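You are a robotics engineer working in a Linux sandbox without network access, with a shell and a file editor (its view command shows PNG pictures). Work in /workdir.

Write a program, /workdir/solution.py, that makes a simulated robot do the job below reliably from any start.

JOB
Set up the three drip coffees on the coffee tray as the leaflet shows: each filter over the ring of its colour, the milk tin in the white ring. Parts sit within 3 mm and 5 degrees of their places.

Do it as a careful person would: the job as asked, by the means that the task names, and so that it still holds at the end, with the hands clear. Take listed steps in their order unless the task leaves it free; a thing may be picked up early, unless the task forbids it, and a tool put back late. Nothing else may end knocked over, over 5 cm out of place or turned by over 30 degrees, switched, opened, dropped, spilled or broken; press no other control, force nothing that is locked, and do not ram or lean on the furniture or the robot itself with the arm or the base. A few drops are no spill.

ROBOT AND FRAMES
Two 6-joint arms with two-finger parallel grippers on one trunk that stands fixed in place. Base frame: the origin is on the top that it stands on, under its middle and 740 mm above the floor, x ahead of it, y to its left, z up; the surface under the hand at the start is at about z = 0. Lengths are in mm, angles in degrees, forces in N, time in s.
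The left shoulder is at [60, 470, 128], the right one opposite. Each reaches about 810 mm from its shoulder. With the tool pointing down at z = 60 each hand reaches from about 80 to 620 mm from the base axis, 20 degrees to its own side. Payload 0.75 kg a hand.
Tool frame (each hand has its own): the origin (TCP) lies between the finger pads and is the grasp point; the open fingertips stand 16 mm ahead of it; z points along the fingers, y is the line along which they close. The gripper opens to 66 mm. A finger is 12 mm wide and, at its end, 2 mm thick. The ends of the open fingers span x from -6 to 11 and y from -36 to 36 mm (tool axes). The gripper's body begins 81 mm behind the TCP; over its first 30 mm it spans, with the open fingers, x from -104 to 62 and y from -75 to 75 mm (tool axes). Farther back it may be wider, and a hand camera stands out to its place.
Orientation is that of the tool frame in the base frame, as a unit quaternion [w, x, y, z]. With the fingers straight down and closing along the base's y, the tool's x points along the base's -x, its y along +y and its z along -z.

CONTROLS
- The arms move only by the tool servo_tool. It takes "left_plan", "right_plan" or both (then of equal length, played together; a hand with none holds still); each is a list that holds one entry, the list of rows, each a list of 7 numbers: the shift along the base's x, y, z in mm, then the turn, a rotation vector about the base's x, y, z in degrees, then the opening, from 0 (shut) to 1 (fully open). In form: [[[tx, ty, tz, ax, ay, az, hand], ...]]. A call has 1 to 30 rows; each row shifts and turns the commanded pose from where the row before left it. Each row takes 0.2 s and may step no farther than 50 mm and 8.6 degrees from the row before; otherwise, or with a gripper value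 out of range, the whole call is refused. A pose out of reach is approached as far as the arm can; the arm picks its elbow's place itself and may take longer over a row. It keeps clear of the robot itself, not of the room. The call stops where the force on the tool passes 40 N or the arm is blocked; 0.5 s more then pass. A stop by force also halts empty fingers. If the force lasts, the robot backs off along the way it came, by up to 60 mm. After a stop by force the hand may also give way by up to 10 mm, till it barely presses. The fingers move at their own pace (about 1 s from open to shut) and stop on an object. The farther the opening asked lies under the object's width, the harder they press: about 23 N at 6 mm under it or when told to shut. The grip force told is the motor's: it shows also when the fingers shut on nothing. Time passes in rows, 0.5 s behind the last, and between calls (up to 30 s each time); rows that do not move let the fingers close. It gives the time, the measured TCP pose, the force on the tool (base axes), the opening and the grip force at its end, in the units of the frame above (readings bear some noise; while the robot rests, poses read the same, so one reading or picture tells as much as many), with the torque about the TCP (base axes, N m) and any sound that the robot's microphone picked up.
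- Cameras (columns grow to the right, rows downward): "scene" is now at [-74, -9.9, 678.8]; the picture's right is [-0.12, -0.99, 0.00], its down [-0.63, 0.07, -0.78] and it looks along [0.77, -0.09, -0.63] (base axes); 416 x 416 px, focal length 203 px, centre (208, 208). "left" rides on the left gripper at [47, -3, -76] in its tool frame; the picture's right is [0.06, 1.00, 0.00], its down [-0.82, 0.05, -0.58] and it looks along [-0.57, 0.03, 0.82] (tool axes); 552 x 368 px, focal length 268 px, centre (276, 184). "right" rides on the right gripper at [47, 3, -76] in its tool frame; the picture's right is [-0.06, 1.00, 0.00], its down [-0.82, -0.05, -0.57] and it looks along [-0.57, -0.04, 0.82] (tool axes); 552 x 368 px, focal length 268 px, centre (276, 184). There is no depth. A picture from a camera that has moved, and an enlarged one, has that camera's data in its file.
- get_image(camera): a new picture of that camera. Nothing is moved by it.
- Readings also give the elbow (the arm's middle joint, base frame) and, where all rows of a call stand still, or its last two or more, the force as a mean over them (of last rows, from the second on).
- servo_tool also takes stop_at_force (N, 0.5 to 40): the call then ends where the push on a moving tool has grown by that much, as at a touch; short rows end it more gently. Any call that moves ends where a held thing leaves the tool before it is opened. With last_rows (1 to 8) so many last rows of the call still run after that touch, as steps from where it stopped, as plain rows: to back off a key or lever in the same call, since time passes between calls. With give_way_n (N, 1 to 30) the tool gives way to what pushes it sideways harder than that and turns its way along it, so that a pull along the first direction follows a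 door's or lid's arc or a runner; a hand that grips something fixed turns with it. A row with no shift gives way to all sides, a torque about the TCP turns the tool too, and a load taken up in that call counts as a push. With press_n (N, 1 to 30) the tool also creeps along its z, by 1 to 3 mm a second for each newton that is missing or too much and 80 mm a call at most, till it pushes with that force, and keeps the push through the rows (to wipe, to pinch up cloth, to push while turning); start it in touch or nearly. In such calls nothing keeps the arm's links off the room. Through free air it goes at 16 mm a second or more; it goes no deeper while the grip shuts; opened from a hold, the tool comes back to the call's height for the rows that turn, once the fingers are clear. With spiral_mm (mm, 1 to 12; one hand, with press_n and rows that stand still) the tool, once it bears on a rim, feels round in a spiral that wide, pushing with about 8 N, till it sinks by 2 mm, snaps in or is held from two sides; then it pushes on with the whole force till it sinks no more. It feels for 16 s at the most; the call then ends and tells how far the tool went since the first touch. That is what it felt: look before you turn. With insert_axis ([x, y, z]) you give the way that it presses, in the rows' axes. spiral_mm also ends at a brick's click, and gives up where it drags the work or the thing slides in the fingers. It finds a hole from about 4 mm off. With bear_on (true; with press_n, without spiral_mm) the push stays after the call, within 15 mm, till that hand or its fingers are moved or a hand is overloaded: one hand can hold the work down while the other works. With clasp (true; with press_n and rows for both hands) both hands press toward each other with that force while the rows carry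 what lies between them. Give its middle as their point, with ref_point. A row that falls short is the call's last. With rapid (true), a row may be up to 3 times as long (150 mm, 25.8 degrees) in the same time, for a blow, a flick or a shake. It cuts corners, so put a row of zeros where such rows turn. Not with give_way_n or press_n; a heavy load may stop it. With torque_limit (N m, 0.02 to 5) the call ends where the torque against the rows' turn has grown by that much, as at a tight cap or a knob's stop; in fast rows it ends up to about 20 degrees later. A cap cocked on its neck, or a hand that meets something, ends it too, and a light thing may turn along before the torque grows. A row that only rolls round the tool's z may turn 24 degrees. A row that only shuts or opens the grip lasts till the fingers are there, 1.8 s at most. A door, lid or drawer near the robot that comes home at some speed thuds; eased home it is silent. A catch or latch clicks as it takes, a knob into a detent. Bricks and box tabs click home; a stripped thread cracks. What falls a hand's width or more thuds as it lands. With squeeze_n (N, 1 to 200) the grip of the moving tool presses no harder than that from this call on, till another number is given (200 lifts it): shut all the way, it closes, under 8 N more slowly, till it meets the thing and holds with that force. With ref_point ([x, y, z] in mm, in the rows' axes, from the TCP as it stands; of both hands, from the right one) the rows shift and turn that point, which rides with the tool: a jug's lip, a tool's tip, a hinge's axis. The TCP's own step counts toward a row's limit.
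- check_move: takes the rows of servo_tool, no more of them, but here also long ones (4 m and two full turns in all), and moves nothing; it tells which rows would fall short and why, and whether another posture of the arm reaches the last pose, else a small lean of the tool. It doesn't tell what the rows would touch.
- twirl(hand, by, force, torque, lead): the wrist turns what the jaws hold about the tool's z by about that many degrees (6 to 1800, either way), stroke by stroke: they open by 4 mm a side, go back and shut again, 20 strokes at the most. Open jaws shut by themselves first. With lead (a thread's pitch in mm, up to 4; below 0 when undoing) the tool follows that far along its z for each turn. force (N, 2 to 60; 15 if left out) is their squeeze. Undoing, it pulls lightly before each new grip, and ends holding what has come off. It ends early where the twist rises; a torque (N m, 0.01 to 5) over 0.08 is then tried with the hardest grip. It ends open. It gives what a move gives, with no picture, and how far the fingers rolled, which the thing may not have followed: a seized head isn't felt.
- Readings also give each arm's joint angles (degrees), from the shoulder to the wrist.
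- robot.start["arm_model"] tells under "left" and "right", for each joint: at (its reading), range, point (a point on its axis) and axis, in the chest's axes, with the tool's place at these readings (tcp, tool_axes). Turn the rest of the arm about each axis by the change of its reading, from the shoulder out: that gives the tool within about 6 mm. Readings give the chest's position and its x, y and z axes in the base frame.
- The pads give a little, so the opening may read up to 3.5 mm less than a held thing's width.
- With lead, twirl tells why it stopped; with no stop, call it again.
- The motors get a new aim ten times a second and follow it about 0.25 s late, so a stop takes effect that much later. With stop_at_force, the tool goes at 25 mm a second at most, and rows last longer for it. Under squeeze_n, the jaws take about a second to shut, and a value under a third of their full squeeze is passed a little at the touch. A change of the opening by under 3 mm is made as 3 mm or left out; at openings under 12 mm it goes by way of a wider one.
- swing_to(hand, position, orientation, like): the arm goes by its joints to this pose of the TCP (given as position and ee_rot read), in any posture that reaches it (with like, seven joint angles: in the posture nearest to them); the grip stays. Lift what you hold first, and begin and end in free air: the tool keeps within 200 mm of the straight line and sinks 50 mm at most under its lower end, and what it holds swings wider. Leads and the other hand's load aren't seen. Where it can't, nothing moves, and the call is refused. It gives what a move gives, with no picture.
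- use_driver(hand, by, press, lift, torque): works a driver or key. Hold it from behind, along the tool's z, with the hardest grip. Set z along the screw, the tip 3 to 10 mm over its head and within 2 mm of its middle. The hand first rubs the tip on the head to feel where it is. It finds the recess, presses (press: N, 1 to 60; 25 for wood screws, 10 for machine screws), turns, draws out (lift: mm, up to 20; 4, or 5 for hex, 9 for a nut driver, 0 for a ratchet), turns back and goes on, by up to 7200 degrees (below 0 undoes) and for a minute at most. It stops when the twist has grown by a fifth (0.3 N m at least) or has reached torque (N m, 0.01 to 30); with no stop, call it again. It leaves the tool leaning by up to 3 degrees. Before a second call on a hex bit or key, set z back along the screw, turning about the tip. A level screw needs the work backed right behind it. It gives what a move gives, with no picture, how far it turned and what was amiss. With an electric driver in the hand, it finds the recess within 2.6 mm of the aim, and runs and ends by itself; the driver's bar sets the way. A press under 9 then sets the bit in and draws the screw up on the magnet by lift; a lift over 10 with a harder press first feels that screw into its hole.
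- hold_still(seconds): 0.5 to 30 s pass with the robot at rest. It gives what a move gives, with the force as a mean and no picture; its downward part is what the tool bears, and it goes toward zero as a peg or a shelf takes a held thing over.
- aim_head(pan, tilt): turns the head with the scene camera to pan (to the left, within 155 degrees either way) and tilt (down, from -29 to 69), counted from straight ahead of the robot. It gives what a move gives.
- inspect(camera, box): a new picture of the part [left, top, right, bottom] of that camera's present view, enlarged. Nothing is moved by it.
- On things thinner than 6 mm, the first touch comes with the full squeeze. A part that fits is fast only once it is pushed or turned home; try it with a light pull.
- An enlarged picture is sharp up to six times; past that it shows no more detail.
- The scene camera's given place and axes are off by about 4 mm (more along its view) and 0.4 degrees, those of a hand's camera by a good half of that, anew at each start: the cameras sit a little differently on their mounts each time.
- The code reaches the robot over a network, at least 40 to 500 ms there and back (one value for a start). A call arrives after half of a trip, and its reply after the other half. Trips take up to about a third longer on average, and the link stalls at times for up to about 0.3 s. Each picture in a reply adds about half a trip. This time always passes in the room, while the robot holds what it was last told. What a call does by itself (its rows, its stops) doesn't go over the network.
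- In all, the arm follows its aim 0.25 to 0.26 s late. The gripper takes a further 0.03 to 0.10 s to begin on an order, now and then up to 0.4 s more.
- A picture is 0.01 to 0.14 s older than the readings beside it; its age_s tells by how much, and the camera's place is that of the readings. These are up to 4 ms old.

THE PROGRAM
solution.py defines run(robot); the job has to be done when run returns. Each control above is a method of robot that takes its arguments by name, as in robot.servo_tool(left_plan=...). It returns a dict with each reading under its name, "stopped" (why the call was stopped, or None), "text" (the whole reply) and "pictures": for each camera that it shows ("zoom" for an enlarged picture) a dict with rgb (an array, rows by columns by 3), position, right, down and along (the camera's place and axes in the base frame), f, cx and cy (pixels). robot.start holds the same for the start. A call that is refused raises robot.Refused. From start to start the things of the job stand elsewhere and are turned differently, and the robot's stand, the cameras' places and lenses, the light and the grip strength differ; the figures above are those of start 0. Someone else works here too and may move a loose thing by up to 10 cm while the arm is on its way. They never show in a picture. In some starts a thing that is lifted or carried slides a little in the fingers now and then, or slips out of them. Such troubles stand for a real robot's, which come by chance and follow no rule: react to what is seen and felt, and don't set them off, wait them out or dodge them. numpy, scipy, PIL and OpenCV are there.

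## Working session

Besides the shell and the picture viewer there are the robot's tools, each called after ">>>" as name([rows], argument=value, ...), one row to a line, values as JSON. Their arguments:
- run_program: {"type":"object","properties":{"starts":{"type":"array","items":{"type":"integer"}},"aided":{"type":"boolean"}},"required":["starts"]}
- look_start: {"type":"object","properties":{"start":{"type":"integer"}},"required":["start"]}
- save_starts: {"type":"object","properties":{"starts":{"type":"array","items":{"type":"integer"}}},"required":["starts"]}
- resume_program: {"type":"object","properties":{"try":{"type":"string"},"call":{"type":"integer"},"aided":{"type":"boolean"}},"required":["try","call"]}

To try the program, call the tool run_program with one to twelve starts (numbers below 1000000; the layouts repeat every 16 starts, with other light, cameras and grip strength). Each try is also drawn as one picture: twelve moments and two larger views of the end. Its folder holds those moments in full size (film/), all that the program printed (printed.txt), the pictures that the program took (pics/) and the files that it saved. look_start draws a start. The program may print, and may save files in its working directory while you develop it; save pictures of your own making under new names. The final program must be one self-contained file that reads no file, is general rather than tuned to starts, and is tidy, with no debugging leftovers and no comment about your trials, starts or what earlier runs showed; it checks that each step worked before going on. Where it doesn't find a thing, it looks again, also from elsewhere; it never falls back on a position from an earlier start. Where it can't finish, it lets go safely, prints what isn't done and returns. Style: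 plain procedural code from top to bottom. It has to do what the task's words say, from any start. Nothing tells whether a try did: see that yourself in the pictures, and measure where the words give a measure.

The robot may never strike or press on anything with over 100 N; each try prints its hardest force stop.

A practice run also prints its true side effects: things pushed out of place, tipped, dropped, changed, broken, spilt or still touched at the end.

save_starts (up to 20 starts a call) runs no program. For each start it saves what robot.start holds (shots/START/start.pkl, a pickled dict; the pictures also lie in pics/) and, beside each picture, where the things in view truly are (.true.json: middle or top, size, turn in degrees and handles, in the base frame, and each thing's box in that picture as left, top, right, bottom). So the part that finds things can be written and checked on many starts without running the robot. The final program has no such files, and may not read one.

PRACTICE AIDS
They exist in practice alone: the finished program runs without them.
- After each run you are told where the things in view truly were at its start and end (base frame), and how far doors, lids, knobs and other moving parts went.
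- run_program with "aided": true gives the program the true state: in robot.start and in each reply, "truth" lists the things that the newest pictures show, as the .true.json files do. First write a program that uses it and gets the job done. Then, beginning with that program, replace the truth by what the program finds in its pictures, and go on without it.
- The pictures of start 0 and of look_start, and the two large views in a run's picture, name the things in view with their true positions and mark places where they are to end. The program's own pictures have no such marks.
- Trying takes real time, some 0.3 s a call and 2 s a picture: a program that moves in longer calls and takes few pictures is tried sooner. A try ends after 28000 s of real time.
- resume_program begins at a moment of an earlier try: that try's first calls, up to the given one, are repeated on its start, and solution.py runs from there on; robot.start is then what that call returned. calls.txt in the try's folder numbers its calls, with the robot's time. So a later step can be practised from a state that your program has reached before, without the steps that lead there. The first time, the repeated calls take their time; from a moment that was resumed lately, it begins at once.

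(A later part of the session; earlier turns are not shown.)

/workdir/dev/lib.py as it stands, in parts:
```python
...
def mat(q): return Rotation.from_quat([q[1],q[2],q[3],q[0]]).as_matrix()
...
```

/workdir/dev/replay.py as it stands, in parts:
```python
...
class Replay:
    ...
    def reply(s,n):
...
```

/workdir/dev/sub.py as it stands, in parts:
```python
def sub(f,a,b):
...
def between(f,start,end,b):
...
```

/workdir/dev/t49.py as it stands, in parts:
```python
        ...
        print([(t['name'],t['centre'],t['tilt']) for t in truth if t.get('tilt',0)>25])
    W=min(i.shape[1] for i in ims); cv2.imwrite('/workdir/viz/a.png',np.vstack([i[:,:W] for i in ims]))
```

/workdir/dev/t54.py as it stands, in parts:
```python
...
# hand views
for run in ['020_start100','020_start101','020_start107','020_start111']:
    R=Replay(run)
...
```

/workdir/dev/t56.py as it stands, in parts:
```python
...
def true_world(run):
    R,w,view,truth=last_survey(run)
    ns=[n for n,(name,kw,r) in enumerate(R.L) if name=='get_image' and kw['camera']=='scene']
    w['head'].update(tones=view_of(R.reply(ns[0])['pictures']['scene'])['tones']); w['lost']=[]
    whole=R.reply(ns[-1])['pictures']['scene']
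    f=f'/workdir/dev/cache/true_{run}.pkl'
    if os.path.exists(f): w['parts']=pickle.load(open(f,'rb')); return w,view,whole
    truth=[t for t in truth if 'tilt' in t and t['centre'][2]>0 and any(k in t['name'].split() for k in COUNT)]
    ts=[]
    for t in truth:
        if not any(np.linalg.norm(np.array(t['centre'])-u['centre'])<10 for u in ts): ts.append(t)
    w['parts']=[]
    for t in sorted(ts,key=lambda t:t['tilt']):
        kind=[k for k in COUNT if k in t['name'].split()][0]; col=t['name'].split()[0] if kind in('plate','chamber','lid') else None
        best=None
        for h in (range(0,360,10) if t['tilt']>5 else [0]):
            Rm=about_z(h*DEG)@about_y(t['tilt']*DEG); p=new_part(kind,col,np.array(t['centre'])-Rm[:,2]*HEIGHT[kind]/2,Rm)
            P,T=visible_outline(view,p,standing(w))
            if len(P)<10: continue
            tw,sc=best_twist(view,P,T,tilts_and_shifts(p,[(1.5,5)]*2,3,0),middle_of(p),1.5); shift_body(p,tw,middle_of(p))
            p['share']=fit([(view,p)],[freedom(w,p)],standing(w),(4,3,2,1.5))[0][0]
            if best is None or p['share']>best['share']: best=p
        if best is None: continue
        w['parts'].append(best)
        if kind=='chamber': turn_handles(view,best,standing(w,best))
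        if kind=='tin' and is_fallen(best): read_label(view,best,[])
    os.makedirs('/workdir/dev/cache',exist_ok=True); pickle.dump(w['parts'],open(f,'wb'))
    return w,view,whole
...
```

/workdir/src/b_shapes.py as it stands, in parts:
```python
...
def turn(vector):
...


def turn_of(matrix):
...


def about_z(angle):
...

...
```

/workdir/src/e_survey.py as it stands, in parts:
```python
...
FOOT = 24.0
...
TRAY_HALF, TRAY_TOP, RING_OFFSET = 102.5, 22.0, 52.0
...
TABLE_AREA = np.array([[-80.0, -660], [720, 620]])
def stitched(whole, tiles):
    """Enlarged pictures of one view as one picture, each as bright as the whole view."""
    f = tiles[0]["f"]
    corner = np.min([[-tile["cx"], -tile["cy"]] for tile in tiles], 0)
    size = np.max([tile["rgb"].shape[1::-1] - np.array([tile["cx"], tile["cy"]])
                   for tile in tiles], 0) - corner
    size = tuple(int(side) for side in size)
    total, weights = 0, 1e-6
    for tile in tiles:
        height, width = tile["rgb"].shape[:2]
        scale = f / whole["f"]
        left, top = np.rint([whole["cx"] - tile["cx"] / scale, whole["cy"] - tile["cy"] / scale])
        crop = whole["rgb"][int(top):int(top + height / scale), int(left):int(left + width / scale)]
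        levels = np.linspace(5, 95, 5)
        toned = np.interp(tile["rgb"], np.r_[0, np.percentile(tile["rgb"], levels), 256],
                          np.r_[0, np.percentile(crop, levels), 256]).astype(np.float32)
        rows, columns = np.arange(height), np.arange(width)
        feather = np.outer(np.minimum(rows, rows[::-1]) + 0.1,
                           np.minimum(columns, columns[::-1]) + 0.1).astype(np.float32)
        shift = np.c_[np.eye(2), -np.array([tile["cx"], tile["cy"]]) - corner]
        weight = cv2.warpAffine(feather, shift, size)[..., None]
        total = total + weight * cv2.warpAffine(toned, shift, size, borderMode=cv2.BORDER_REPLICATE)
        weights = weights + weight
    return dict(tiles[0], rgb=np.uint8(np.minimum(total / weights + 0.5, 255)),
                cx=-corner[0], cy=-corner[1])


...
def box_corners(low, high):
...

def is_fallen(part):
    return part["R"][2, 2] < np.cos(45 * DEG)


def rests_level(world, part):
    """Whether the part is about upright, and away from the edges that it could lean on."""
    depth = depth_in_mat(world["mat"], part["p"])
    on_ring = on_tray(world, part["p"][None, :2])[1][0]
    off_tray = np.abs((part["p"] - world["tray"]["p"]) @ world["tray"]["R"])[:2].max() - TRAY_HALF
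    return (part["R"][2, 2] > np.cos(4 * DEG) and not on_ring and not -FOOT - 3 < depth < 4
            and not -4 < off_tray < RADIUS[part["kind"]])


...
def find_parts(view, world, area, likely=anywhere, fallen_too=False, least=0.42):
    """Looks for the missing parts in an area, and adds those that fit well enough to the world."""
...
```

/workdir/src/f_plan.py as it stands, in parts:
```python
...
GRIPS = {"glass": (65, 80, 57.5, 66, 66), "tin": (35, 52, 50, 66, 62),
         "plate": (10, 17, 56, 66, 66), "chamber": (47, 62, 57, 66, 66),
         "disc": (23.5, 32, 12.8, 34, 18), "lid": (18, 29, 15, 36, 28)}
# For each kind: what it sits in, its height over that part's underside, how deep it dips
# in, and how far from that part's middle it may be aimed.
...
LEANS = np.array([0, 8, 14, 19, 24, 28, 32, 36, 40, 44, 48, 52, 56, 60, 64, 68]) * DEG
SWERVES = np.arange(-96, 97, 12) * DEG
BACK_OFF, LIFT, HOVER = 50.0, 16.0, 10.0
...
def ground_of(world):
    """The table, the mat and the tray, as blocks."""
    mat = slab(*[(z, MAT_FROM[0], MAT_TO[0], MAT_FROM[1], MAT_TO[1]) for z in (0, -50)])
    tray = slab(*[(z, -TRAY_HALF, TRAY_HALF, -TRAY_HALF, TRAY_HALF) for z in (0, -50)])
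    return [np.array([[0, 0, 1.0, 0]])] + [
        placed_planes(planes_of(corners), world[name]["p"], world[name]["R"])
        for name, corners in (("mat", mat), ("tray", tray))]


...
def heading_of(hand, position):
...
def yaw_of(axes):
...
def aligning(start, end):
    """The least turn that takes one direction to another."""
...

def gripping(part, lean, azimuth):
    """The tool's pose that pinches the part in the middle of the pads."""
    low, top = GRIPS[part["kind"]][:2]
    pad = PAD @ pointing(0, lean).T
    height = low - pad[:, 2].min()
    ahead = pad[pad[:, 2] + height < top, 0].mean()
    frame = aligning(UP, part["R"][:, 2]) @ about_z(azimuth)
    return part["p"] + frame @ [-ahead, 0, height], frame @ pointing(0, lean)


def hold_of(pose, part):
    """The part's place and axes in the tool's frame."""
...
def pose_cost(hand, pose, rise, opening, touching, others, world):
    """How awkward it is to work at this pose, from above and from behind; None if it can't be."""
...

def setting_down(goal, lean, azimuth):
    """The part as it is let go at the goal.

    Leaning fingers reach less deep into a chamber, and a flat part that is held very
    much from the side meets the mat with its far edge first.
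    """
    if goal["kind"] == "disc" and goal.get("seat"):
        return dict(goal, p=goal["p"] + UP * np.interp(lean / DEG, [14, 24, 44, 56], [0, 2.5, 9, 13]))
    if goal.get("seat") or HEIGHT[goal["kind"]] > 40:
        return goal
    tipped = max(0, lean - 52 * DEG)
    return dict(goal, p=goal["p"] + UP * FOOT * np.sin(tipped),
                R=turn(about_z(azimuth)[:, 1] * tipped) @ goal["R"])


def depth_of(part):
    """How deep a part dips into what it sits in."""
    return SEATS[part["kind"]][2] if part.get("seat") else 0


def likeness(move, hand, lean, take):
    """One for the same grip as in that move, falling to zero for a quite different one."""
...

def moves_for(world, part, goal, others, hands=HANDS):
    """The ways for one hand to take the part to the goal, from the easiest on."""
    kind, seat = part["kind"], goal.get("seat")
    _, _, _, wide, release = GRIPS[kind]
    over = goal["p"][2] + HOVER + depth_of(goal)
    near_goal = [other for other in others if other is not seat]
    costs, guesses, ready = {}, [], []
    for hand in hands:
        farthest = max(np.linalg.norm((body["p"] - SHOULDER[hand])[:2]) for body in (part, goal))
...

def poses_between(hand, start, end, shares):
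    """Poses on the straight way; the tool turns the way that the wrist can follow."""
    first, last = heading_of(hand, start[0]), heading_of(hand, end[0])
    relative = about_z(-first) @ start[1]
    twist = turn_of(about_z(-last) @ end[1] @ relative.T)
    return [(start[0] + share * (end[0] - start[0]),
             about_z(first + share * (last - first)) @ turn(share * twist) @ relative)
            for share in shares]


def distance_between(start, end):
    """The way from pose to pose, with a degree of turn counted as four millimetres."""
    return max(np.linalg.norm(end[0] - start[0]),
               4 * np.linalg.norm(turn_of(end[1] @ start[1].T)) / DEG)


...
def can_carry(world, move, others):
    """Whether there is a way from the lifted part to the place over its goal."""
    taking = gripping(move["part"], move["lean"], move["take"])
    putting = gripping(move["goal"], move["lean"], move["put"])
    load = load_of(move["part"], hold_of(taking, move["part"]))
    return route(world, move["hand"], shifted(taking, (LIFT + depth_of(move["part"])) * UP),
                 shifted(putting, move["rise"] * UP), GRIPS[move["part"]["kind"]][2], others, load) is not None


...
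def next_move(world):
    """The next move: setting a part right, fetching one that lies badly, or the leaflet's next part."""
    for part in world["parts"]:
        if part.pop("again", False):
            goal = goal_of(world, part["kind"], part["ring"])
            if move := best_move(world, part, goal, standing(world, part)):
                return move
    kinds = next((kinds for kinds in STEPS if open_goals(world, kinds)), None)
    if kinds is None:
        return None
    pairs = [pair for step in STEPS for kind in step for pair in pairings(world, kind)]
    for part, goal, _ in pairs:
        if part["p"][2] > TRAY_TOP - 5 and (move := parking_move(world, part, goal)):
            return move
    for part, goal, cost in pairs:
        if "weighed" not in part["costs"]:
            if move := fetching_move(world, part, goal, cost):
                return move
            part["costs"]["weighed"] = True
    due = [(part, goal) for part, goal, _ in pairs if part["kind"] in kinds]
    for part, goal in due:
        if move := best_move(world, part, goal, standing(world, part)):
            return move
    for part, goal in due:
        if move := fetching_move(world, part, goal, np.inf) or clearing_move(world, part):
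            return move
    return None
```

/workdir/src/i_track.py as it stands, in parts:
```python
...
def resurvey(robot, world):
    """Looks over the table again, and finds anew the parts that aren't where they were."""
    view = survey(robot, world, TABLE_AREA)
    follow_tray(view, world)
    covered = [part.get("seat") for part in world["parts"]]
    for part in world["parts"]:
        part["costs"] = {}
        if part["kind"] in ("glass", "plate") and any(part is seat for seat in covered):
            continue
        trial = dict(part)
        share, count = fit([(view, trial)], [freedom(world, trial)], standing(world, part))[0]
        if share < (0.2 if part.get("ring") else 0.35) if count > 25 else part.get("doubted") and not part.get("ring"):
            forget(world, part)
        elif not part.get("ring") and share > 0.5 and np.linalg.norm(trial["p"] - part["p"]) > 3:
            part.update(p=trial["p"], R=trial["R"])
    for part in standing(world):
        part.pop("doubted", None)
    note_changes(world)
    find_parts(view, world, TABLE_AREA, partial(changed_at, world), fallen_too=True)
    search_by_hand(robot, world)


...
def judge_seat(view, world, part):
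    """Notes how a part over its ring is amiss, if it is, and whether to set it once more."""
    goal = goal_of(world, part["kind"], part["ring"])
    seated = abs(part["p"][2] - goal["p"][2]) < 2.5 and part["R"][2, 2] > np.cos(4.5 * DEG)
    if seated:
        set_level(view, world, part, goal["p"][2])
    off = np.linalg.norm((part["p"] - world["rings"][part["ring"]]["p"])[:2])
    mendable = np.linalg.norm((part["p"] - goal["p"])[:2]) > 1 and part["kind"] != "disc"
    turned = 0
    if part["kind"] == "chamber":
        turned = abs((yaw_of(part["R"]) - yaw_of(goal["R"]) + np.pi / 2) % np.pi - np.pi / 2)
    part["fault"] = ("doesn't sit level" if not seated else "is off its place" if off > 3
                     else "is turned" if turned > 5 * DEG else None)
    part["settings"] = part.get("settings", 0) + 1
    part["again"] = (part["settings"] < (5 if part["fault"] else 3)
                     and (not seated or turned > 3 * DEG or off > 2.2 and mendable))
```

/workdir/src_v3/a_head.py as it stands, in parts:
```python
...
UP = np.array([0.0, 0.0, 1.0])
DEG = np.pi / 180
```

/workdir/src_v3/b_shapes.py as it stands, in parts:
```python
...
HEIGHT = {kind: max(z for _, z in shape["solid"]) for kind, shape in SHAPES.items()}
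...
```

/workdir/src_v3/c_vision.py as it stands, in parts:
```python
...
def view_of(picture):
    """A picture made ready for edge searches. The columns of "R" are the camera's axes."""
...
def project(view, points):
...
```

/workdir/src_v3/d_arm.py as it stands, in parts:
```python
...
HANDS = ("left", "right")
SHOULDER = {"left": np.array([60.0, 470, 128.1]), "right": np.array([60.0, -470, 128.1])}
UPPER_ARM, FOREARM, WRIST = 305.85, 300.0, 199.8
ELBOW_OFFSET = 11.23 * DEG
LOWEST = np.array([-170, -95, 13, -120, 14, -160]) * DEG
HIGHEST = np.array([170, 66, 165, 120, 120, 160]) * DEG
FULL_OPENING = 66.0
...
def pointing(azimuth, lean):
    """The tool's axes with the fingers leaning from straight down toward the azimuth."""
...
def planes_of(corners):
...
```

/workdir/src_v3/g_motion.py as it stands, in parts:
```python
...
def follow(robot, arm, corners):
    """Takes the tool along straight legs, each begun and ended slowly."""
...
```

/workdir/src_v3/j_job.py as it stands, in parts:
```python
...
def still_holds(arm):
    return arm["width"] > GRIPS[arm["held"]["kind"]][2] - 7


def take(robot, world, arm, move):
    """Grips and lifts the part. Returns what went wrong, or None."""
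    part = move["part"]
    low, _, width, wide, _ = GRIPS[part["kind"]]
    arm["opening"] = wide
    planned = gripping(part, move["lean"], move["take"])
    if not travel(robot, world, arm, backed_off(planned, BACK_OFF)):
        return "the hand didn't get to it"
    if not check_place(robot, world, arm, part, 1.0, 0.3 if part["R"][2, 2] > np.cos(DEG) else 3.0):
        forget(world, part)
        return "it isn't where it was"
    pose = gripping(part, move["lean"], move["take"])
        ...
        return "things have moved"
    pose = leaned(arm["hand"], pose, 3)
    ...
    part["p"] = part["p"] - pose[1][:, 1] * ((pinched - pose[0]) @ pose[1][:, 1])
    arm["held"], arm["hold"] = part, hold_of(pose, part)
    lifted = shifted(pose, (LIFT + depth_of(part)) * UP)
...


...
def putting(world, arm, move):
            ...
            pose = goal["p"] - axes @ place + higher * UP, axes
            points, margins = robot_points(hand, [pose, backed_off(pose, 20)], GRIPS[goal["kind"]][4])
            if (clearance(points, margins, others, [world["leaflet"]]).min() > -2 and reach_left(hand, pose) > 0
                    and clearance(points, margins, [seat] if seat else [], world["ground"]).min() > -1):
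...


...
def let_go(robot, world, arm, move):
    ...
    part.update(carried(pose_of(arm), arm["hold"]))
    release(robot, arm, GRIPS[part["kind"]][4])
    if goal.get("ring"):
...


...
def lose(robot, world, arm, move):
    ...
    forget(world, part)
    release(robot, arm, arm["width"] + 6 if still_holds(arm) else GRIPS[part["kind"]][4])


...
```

```bash
cd /workdir/dev; grep -n "GRIPS" ../src/*.py; cat > /tmp/e.py <<'EOF'
import sys; sys.path.insert(0,'/workdir/dev')
from sub import *
D='/workdir/src/d_arm.py'; E='/workdir/src/e_survey.py'; I='/workdir/src/i_track.py'; F='/workdir/src/f_plan.py'; J='/workdir/src/j_job.py'
sub(I,'''    find_parts(view, world, TABLE_AREA, partial(changed_at, world), fallen_too=True)
''','''    find_parts(view, world, TABLE_AREA, partial(changed_at, world), least=0.72)
    find_parts(view, world, TABLE_AREA, partial(changed_at, world), fallen_too=True, least=0.47)
''')
sub(D,'14, -160])','14, -170])'); sub(D,'120, 160])','120, 170])')
sub(F,'''# For each kind: what it sits in''','''# The same for a fallen part, which is taken from the side, round its body or its rim.
SIDE_GRIPS = {"glass": (45, 70, 56, 66, 66), "tin": (20, 45, 50, 66, 66),
              "chamber": (19, 42, 57, 66, 66), "disc": (-10.5, 40, 48, 62, 62),
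              "lid": (-5, 40, 59.5, 66, 66)}
# For each kind: what it sits in''')
sub(F,'''SWERVES = np''','''SIDE_LEANS = np.array([72, 80, 88, 96, 104, 120, 136, 152, 168]) * DEG
SWERVES = np''')
sub(F,'''def gripping(part, lean, azimuth):
    """The tool's pose that pinches the part in the middle of the pads."""
    low, top = GRIPS[part["kind"]][:2]
''','''def grip_of(part, lean):
    return (SIDE_GRIPS if lean > LEANS[-1] else GRIPS)[part["kind"]]


def gripping(part, lean, azimuth):
    """The tool's pose that pinches the part in the middle of the pads.

    The lean and the azimuth count as if the part stood upright.
    """
    low, top = grip_of(part, lean)[:2]
''')
between(F,'def setting_down','def depth_of','''def tipping(goal, lean):
    """How far a part that is held very much from the side is tipped as it meets the mat."""
    if goal.get("seat") or is_fallen(goal):
        return 0
    return max(0, lean - (60 if HEIGHT[goal["kind"]] > 40 else 52) * DEG)


def setting_down(goal, lean, azimuth):
    """The part as it is let go at the goal. Leaning fingers reach less deep into a chamber."""
    if goal["kind"] == "disc" and goal.get("seat"):
        return dict(goal, p=goal["p"] + UP * np.interp(lean / DEG, [14, 24, 44, 56], [0, 2.5, 9, 13]))
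    tipped = tipping(goal, lean)
    return dict(goal, p=goal["p"] + UP * FOOT * np.sin(tipped),
                R=turn(about_z(azimuth)[:, 1] * tipped) @ goal["R"])


''')
between(F,'def moves_for','def poses_between','''def upright_grips(part, goal, hand):
    """Ways to hold a standing part, as (effort, lean, azimuth to take it, azimuth to put it)."""
    farthest = max(np.linalg.norm((body["p"] - SHOULDER[hand])[:2]) for body in (part, goal))
    first, second = heading_of(hand, part["p"]), heading_of(hand, goal["p"])
    for lean, swerve in itertools.product(LEANS, SWERVES):
        if farthest > 600 + 215 * np.sin(lean + tilt_of(part)):
            continue
        fall = setting_down(goal, lean, 0)["p"][2] - goal["p"][2]
        turned = first + swerve + yaw_of(goal["R"]) - yaw_of(part["R"]) - second
        for last in [(turned + np.pi / 2) % np.pi - np.pi / 2] if part["kind"] == "chamber" else SWERVES[3:-3]:
            effort = (8 + 10 * lean ** 2) * lean ** 2 + 2.5 * swerve ** 2 + 6 * last ** 2 + fall
            yield effort, lean, first + swerve, second + last


def side_grips(part, goal, hand):
    """The same for a fallen part, to stand it on the mat or to lay it down elsewhere."""
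    most_tipping = (30 if HEIGHT[part["kind"]] > 40 else 53) * DEG
    for lean, roll in itertools.product(SIDE_LEANS, SWERVES[4:-4]):
        if goal.get("seat") or tipping(goal, lean) > most_tipping:
            continue
        effort = 10 * tipping(goal, lean) + 4 * (lean - tilt_of(part)) ** 2 + 6 * roll ** 2
        if is_fallen(goal):
            yield effort, lean, top_heading(part) + roll, top_heading(goal) + roll
        else:
            for last in SWERVES[4:-4:2]:
                yield effort + 6 * last ** 2, lean, top_heading(part) + roll, heading_of(hand, goal["p"]) + last


def moves_for(world, part, goal, others, hands=HANDS):
    """The ways for one hand to take the part to the goal, from the easiest on."""
    seat, under = goal.get("seat"), [other for other in others if other is part.get("seat")]
    near_goal = [other for other in others if other is not seat]
    near_part = [other for other in others if other is not part.get("seat")]
    grips = [(effort + 8 * sum(likeness(move, hand, lean, take) for move in part.get("failed", [])),
              hand, lean, take, put) for hand in hands
             for effort, lean, take, put in (side_grips if is_fallen(part) else upright_grips)(part, goal, hand)]
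    costs, ready = {}, []
    for effort, hand, lean, take, put in sorted(grips) + [(np.inf,) + (None,) * 4]:
        ready.sort(key=lambda move: move["cost"])
        while ready and ready[0]["cost"] <= effort:
            yield ready.pop(0)
        if hand is None:
            break
        _, _, _, wide, release = grip_of(part, lean)
        landed = setting_down(goal, lean, put)
        rise = HOVER + max(0, goal["p"][2] + depth_of(goal) - landed["p"][2])
        if ("put", hand, lean, put) not in costs:
            costs["put", hand, lean, put] = pose_cost(
                hand, gripping(landed, lean, put), rise, release,
                [landed] + [seat] * (seat is not None), near_goal, world)
        if costs["put", hand, lean, put] is None:
            continue
        if ("take", hand, lean, take) not in costs:
            costs["take", hand, lean, take] = pose_cost(
                hand, gripping(part, lean, take), LIFT + depth_of(part), wide, [part] + under, near_part, world)
        if costs["take", hand, lean, take] is not None:
            cost = effort + costs["put", hand, lean, put] + costs["take", hand, lean, take]
            ready.append({"cost": cost, "hand": hand, "lean": lean, "take": take, "put": put,
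                          "part": part, "goal": landed, "rise": rise})


''')
between(F,'def poses_between','def distance_between','''def lean_and_roll(hand, pose):
    """The tool's heading from the shoulder, its lean as a turn seen from there, and its roll."""
    heading = heading_of(hand, pose[0])
    axes = about_z(-heading) @ pose[1]
    lean = aligning(-UP, axes[:, 2])
    return np.r_[heading, turn_of(lean), yaw_of(lean.T @ axes @ pointing(0, 0).T)]


def poses_between(hand, start, end, shares):
    """Poses on the straight way; the tool turns the way that the wrist can follow."""
    first, last = lean_and_roll(hand, start), lean_and_roll(hand, end)
    return [(start[0] + share * (end[0] - start[0]), about_z(angles[0]) @ turn(angles[1:4]) @ pointing(angles[4], 0))
            for share, angles in zip(shares, first + np.outer(shares, last - first))]


''')
sub(F,'''GRIPS[move["part"]["kind"]][2], others, load) is not None''','''grip_of(move["part"], move["lean"])[2], others, load) is not None''')
sub(E,'''def is_fallen(part):
    return part["R"][2, 2] < np.cos(45 * DEG)
''','''def tilt_of(part):
    return np.arccos(np.clip(part["R"][2, 2], -1, 1))


def is_fallen(part):
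    return tilt_of(part) > 55 * DEG


def top_heading(part):
    return np.arctan2(part["R"][1, 2], part["R"][0, 2])
''')
sub(E,'return (part["R"][2, 2] > np.cos(4 * DEG) and','return (tilt_of(part) < 4 * DEG and')
sub(I,'and part["R"][2, 2] > np.cos(4.5 * DEG)','and tilt_of(part) < 4.5 * DEG')
sub(F,'''        if part["p"][2] > TRAY_TOP - 5 and (move''','''        if (is_fallen(part) or part["p"][2] > TRAY_TOP - 5) and (move''')
# job
sub(J,'''    return arm["width"] > GRIPS[arm["held"]["kind"]][2] - 7''','''    return arm["width"] > arm["gripped"] - 6''')
sub(J,'''wide, _ = GRIPS[part["kind"]]''','''wide, _ = grip_of(part, move["lean"])''')
sub(J,'0.3 if part["R"][2, 2] > np.cos(DEG) else 3.0','0.3 if tilt_of(part) < DEG else 3.0')
sub(J,'''arm["held"], arm["hold"] = part, hold_of(pose, part)''','''arm.update(held=part, hold=hold_of(pose, part), gripped=arm["width"])''')
sub(J,'''GRIPS[goal["kind"]][4])
            if (clear''','''grip_of(goal, move["lean"])[4])
            if (clear''')
sub(J,'''    release(robot, arm, GRIPS[part["kind"]][4])''','''    release(robot, arm, grip_of(part, move["lean"])[4])''')
sub(J,'''else GRIPS[part["kind"]][4])''','''else grip_of(part, move["lean"])[4])''')
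sub(F,'''    return [np.array([[0, 0, 1.0, 0]])] + [''','''    stands = [planes_of(box_corners(foot - [half, half, 200], foot + [half, half, 0]))
              for foot, half in ((SHOULDER["left"] - 40 * UP, 90), (SHOULDER["right"] - 40 * UP, 90), (POST_TOP, 60))]
    return [np.array([[0, 0, 1.0, 0]])] + stands + [''')
sub(F,'"""The table, the mat and the tray, as blocks."""','"""The table, the robot\'s own feet, the mat and the tray, as blocks."""')
sub(D,'UPPER_ARM, FOREARM','POST_TOP = np.array([0.0, 0, 190])\nUPPER_ARM, FOREARM')
EOF
python3 /tmp/e.py; grep -n "GRIPS" ../src/*.py
cat > t58.py <<'EOF'
from t49 import *
R=Replay('020_start107'); v=view_of(R.reply(349)['pictures']['scene']); v.update(p=R.H['p'],R=R.H['R'])
im=cv2.resize(v['rgb'][:,:,::-1],None,fx=3,fy=3,interpolation=cv2.INTER_CUBIC)
for x in range(-100,800,50):
    for y in range(-700,750,50):
        u=((project(v,[x,y,0])+.5)*3).astype(int); cv2.circle(im,tuple(u.tolist()),3 if x%200==0 and y%200==0 else 1,(0,0,255) if x==0 or y==0 else (0,255,0),-1)
for s in SHOULDER.values():
    for z in (0,88,128):
        P=[s*[1,1,0]+[dx,dy,z] for dx,dy in ((90,90),(90,-90),(-90,-90),(-90,90))]; cv2.polylines(im,[np.int32((project(v,P)+.5)*3)],True,(255,0,255))
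cv2.imwrite('/workdir/viz/a.png',im[350:])
EOF
python3 t58.py
```

```text
../src/f_plan.py:5:GRIPS = {"glass": (65, 80, 57.5, 66, 66), "tin": (35, 52, 50, 66, 62),
../src/f_plan.py:102:    low, top = GRIPS[part["kind"]][:2]
../src/f_plan.py:160:    _, _, _, wide, release = GRIPS[kind]
../src/f_plan.py:265:                 shifted(putting, move["rise"] * UP), GRIPS[move["part"]["kind"]][2], others, load) is not None
../src/j_job.py:24:    return arm["width"] > GRIPS[arm["held"]["kind"]][2] - 7
../src/j_job.py:30:    low, _, width, wide, _ = GRIPS[part["kind"]]
../src/j_job.py:87:            points, margins = robot_points(hand, [pose, backed_off(pose, 20)], GRIPS[goal["kind"]][4])
../src/j_job.py:128:    release(robot, arm, GRIPS[part["kind"]][4])
../src/j_job.py:170:    release(robot, arm, arm["width"] + 6 if still_holds(arm) else GRIPS[part["kind"]][4])
../src/f_plan.py:5:GRIPS = {"glass": (65, 80, 57.5, 66, 66), "tin": (35, 52, 50, 66, 62),
../src/f_plan.py:9:SIDE_GRIPS = {"glass": (45, 70, 56, 66, 66), "tin": (20, 45, 50, 66, 66),
../src/f_plan.py:108:    return (SIDE_GRIPS if lean > LEANS[-1] else GRIPS)[part["kind"]]
```

View /workdir/viz/a.png

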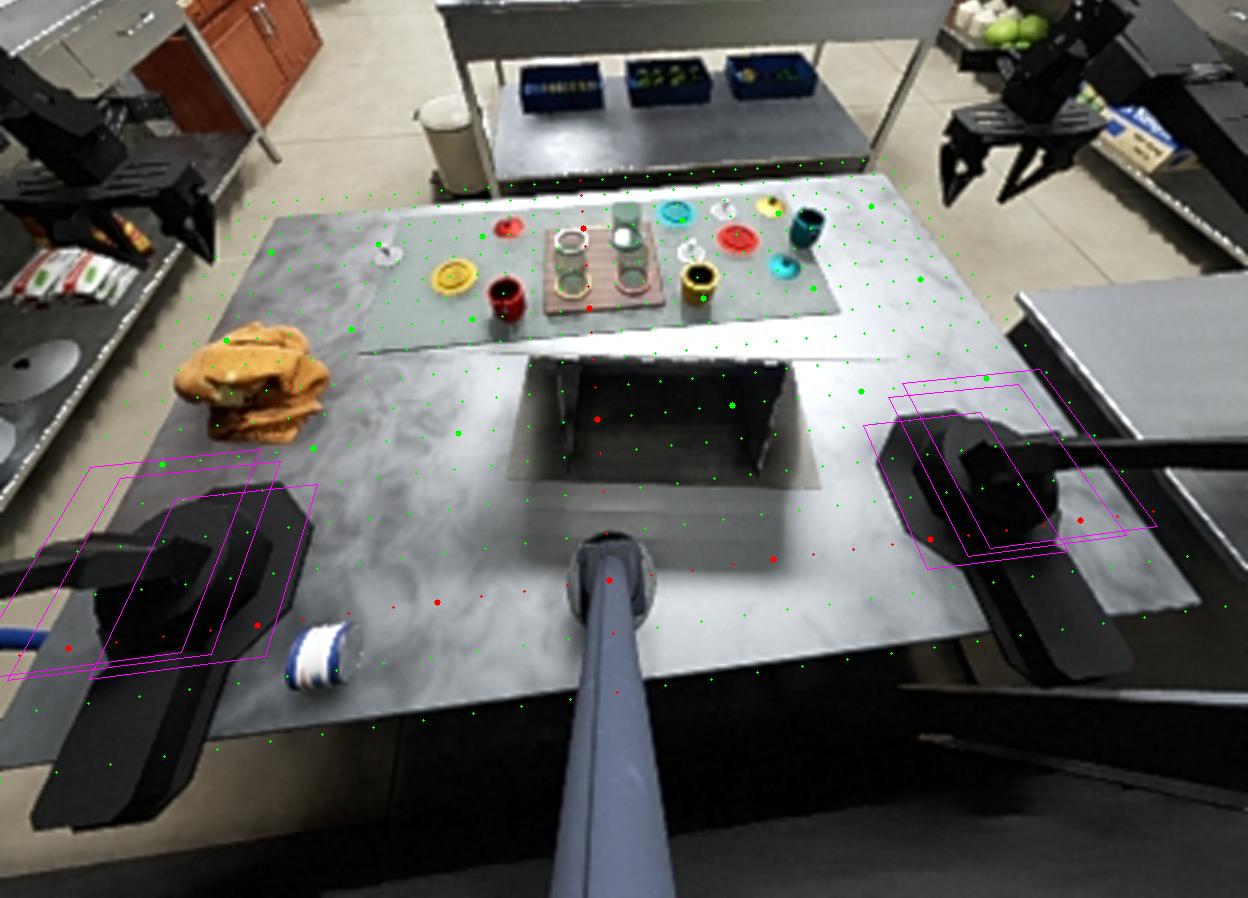

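```bash
cd /workdir; wc -l src/*.py; ls; ls dev
```

```text
    19 src/a_head.py
   164 src/b_shapes.py
   204 src/c_vision.py
   128 src/d_arm.py
   391 src/e_survey.py
   495 src/f_plan.py
   210 src/g_motion.py
   224 src/h_look.py
   162 src/i_track.py
   235 src/j_job.py
  2232 total
__pycache__
dev
pics
runs
shots
solution.py
src
src_v0
src_v1
src_v2
src_v3
start0
viz
build.sh
cache
data.py
e_arm.py
e_arm2.py
e_lag.py
ev.sh
exp_common.py
kin0.py
lib.py
mosaic.py
names.py
plot.py
replay.py
sheet.py
showlook.py
sub.py
t1.py
t10.py
t11.py
t12.py
t13.py
t14.py
t15.py
t16.py
t17.py
t18.py
t19.py
t2.py
t20.py
t21.py
t22.py
t23.py
t24.py
t25.py
t26.py
t27.py
t28.py
t29.py
t3.py
t30.py
t31.py
t32.py
t33.py
t34.py
t35.py
t36.py
t37.py
t38.py
t39.py
t4.py
t40.py
t41.py
t42.py
t43.py
t44.py
t45.py
t46.py
t47.py
t48.py
t49.py
t5.py
t50.py
t51.py
t52.py
t53.py
t54.py
t55.py
t56.py
t57.py
t58.py
t6.py
t7.py
t8.py
t9.py
track.py
x_drop.py
x_exp1.py
x_exp2.py
x_log.py
```

```bash
cd /workdir; cat src/a_head.py src/b_shapes.py
```

```text
"""Sets up three drip coffees on the coffee tray, in the order of the leaflet.

Every part is a turned shape of known profile. Its outline is fitted to the edges in
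the head camera's enlarged pictures and in the hand cameras' pictures. The same fits
tell where a hand truly is and how a part sits in the fingers.
Lengths are in mm; angles are in radians unless a name or a comment says degrees.
"""
import itertools
from functools import partial

import cv2
import numpy as np
from scipy.optimize import lsq_linear
from scipy.spatial import ConvexHull
from scipy.spatial.transform import Rotation

UP = np.array([0.0, 0.0, 1.0])
DEG = np.pi / 180

# ---------------------------------------------------------------- the parts

# Profiles as (radius, height). "solid" is the cut through the material, "rims" are the
# circles that show as edges ("under": only from below), and "walls" are the faces that
# show as side outlines.
SHAPES = {
    "glass": {
        "solid": [(0, 0), (24.8, 0), (29, 80), (26, 80), (21.8, 10), (0, 10)],
        "rims": [(29, 80), (26, 80), (24.7, 1.5), (21.8, 10)],
        "walls": [(24.8, 1.5, 28.9, 80)]},
    "tin": {
        "solid": [(0, 0), (25, 0), (25, 52), (0, 52)],
        "rims": [(24.8, 51.7), (24.8, 48), (24.8, 41), (24.8, 11), (24.8, 4), (24.8, 0.3)],
        "walls": [(24.7, 2, 24.7, 50)]},
    "plate": {
        "solid": [(0, 0), (23.3, 0), (23.3, 6.5), (40, 6.5), (40, 8), (28, 8.5), (28, 17),
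                  (25.3, 17), (25.3, 8.5), (0, 8.5)],
        "rims": [(40, 7.9), (27.9, 16.9), (25.3, 16.8), (28, 8.7)],
        "walls": []},
    "chamber": {
        "solid": [(0, 0), (23.4, 0), (23.4, 11), (28.4, 16), (28.4, 62), (26, 62), (26, 22),
                  (0, 22)],
        "rims": [(28.5, 62), (26.1, 62), (28.3, 15.8), (23.4, 1.7)],
        "walls": [(28.3, 16, 28.3, 62)]},
    "disc": {
        "solid": [(0, 0), (24, 0), (24, 3), (3, 3), (3, 16), (6.4, 16), (6.4, 32), (0, 32)],
        "rims": [(24.1, 3), (5.6, 32), (6.4, 16.3)],
        "under": [(24.1, 0)],
        "walls": [(6.4, 16, 6.4, 31), (2.9, 3, 2.9, 16)]},
    "lid": {
        "solid": [(0, 0), (24.3, 0), (24.3, 6), (29.8, 6), (29.8, 7.5), (20, 12), (7.5, 14.5),
                  (7.5, 29), (0, 29)],
        "rims": [(29.7, 7.4), (7.2, 28.6), (7.6, 14.6), (24.2, 0.3)],
        "under": [(29.7, 6)],
        "walls": [(7.5, 15, 7.5, 28)]},
    "handle": {
        "solid": [(0, 28), (5.3, 28), (5.3, 40), (0, 40)],
        "rims": [(4.8, 39.5)],
        "walls": [(5.3, 29, 5.3, 39)]},
    "ring": {
        "solid": [(26.2, 0), (31.2, 0), (31.2, 12), (26.2, 12)],
        "rims": [(31.2, 12), (26.1, 10.9), (31.1, 0.1), (26.2, 0)],
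        "walls": []},
}
HANDLE_HEIGHT = 50.0
GRID = 4


def solid_map(profile):
    """The profile as a bitmap over (height, radius), a little shrunk."""
    bitmap = np.zeros((100 * GRID, 100 * GRID), np.uint8)
    cv2.fillPoly(bitmap, [np.int32(np.array(profile) * GRID + [0, 4 * GRID])], 1)
    return cv2.erode(bitmap, np.ones((5, 5), np.uint8)) > 0


SOLIDS = {kind: solid_map(shape["solid"]) for kind, shape in SHAPES.items()}
HEIGHT = {kind: max(z for _, z in shape["solid"]) for kind, shape in SHAPES.items()}
RADIUS = {kind: max(r for r, _ in shape["solid"]) for kind, shape in SHAPES.items()}


def turn(vector):
    return Rotation.from_rotvec(vector).as_matrix()


def turn_of(matrix):
    return Rotation.from_matrix(matrix).as_rotvec()


def about_z(angle):
    c, s = np.cos(angle), np.sin(angle)
    return np.array([[c, -s, 0], [s, c, 0], [0, 0, 1.0]])


def about_y(angle):
    c, s = np.cos(angle), np.sin(angle)
    return np.array([[c, 0, s], [0, 1.0, 0], [-s, 0, c]])


def unit(vectors):
    return vectors / np.maximum(np.linalg.norm(vectors, axis=-1, keepdims=True), 1e-9)


def new_part(kind, colour, position, rotation=None):
    """A part's place "p" is the middle of its underside, and "R" holds its axes."""
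    return {"kind": kind, "colour": colour, "p": np.array(position, float),
            "R": np.eye(3) if rotation is None else np.array(rotation, float)}


def pieces_of(part):
    """The turned shapes that make up a part, each as (kind, origin, axes)."""
    pieces = [(part["kind"], part["p"], part["R"])] if part["kind"] in SHAPES else []
    if part["kind"] == "chamber" and part.get("handles"):
        hub = part["p"] + HANDLE_HEIGHT * part["R"][:, 2]
        pieces += [("handle", hub, part["R"] @ about_y(side * np.pi / 2)) for side in (1, -1)]
    return pieces


def skin_of_part(part):
    """Points all over a part, in its own frame."""
    around = np.linspace(0, 2 * np.pi, 16, endpoint=False)
    points = []
    for kind, origin, axes in pieces_of(dict(part, p=np.zeros(3), R=np.eye(3))):
        profile = np.array(SHAPES[kind]["solid"], float)
        for r, z in np.vstack([profile, (profile[1:] + profile[:-1]) / 2]):
            points.append(np.c_[r * np.cos(around), r * np.sin(around), np.full(16, z)] @ axes.T + origin)
    return np.vstack(points)


def outline(part, eye, spacing):
    """Points and tangents of all the edges of a part, as seen from the eye."""
    points, tangents = [], []
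    for start, end in part.get("lines", []):
        count = max(2, int(np.linalg.norm(end - start) / spacing))
        line = start + np.outer((np.arange(count) + 0.5) / count, end - start)
        points.append(line @ part["R"].T + part["p"])
        tangents.append(np.tile(part["R"] @ unit(end - start), (count, 1)))
    for kind, origin, axes in pieces_of(part):
        ex, ey, ez = (eye - origin) @ axes
        own_points, own_tangents = [], []
        for r, z in SHAPES[kind]["rims"] + (SHAPES[kind].get("under", []) if ez < 0 else []):
            a = np.linspace(0, 2 * np.pi, max(8, int(2 * np.pi * r / spacing)), endpoint=False)
            own_points.append(np.c_[r * np.cos(a), r * np.sin(a), np.full(len(a), z)])
            own_tangents.append(np.c_[-np.sin(a), np.cos(a), np.zeros(len(a))])
        for r0, z0, r1, z1 in SHAPES[kind]["walls"]:
            cosine = (r0 + (r1 - r0) / (z1 - z0) * (ez - z0)) / max(np.hypot(ex, ey), 1e-6)
            if abs(cosine) > 0.9:
                continue
            count = max(2, int((z1 - z0) / spacing))
            for side in (1, -1):
                a = np.arctan2(ey, ex) + side * np.arccos(cosine)
                foot = np.array([r0 * np.cos(a), r0 * np.sin(a), z0])
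                run = np.array([r1 * np.cos(a), r1 * np.sin(a), z1]) - foot
                own_points.append(foot + np.outer((np.arange(count) + 0.5) / count, run))
                own_tangents.append(np.tile(unit(run), (count, 1)))
        points.append(np.vstack(own_points) @ axes.T + origin)
        tangents.append(np.vstack(own_tangents) @ axes.T)
    return np.vstack(points), np.vstack(tangents)


def hidden_by_parts(points, eye, parts):
    """Which of the points an opaque part hides from the eye."""
    hidden = np.zeros(len(points), bool)
    rays = unit(eye - points)
    for part in parts:
        if part["kind"] == "glass":
            continue
        for kind, origin, axes in pieces_of(part):
            size = np.hypot(RADIUS[kind], HEIGHT[kind] / 2)
            to_middle = origin + axes[:, 2] * HEIGHT[kind] / 2 - points
            along = np.sum(to_middle * rays, 1)
            half = np.sqrt(np.maximum(size ** 2 - np.sum(to_middle ** 2, 1) + along ** 2, 0))
            near = np.flatnonzero((half > 0) & (along + half > 1) & ~hidden)
            if not len(near):
                continue
            first = np.maximum(along - half, 0.5)[near, None]
            steps = first + np.linspace(0, 1, 90) * ((along + half)[near, None] - first)
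            local = (((points[near] - origin) @ axes)[:, None]
                     + steps[..., None] * (rays[near] @ axes)[:, None])
            column = np.minimum(np.hypot(local[..., 0], local[..., 1]), 99) * GRID
            row = np.clip(local[..., 2] + 4, 0, 99) * GRID
            hidden[near] = SOLIDS[kind][row.astype(int), column.astype(int)].any(1)
    return hidden
```

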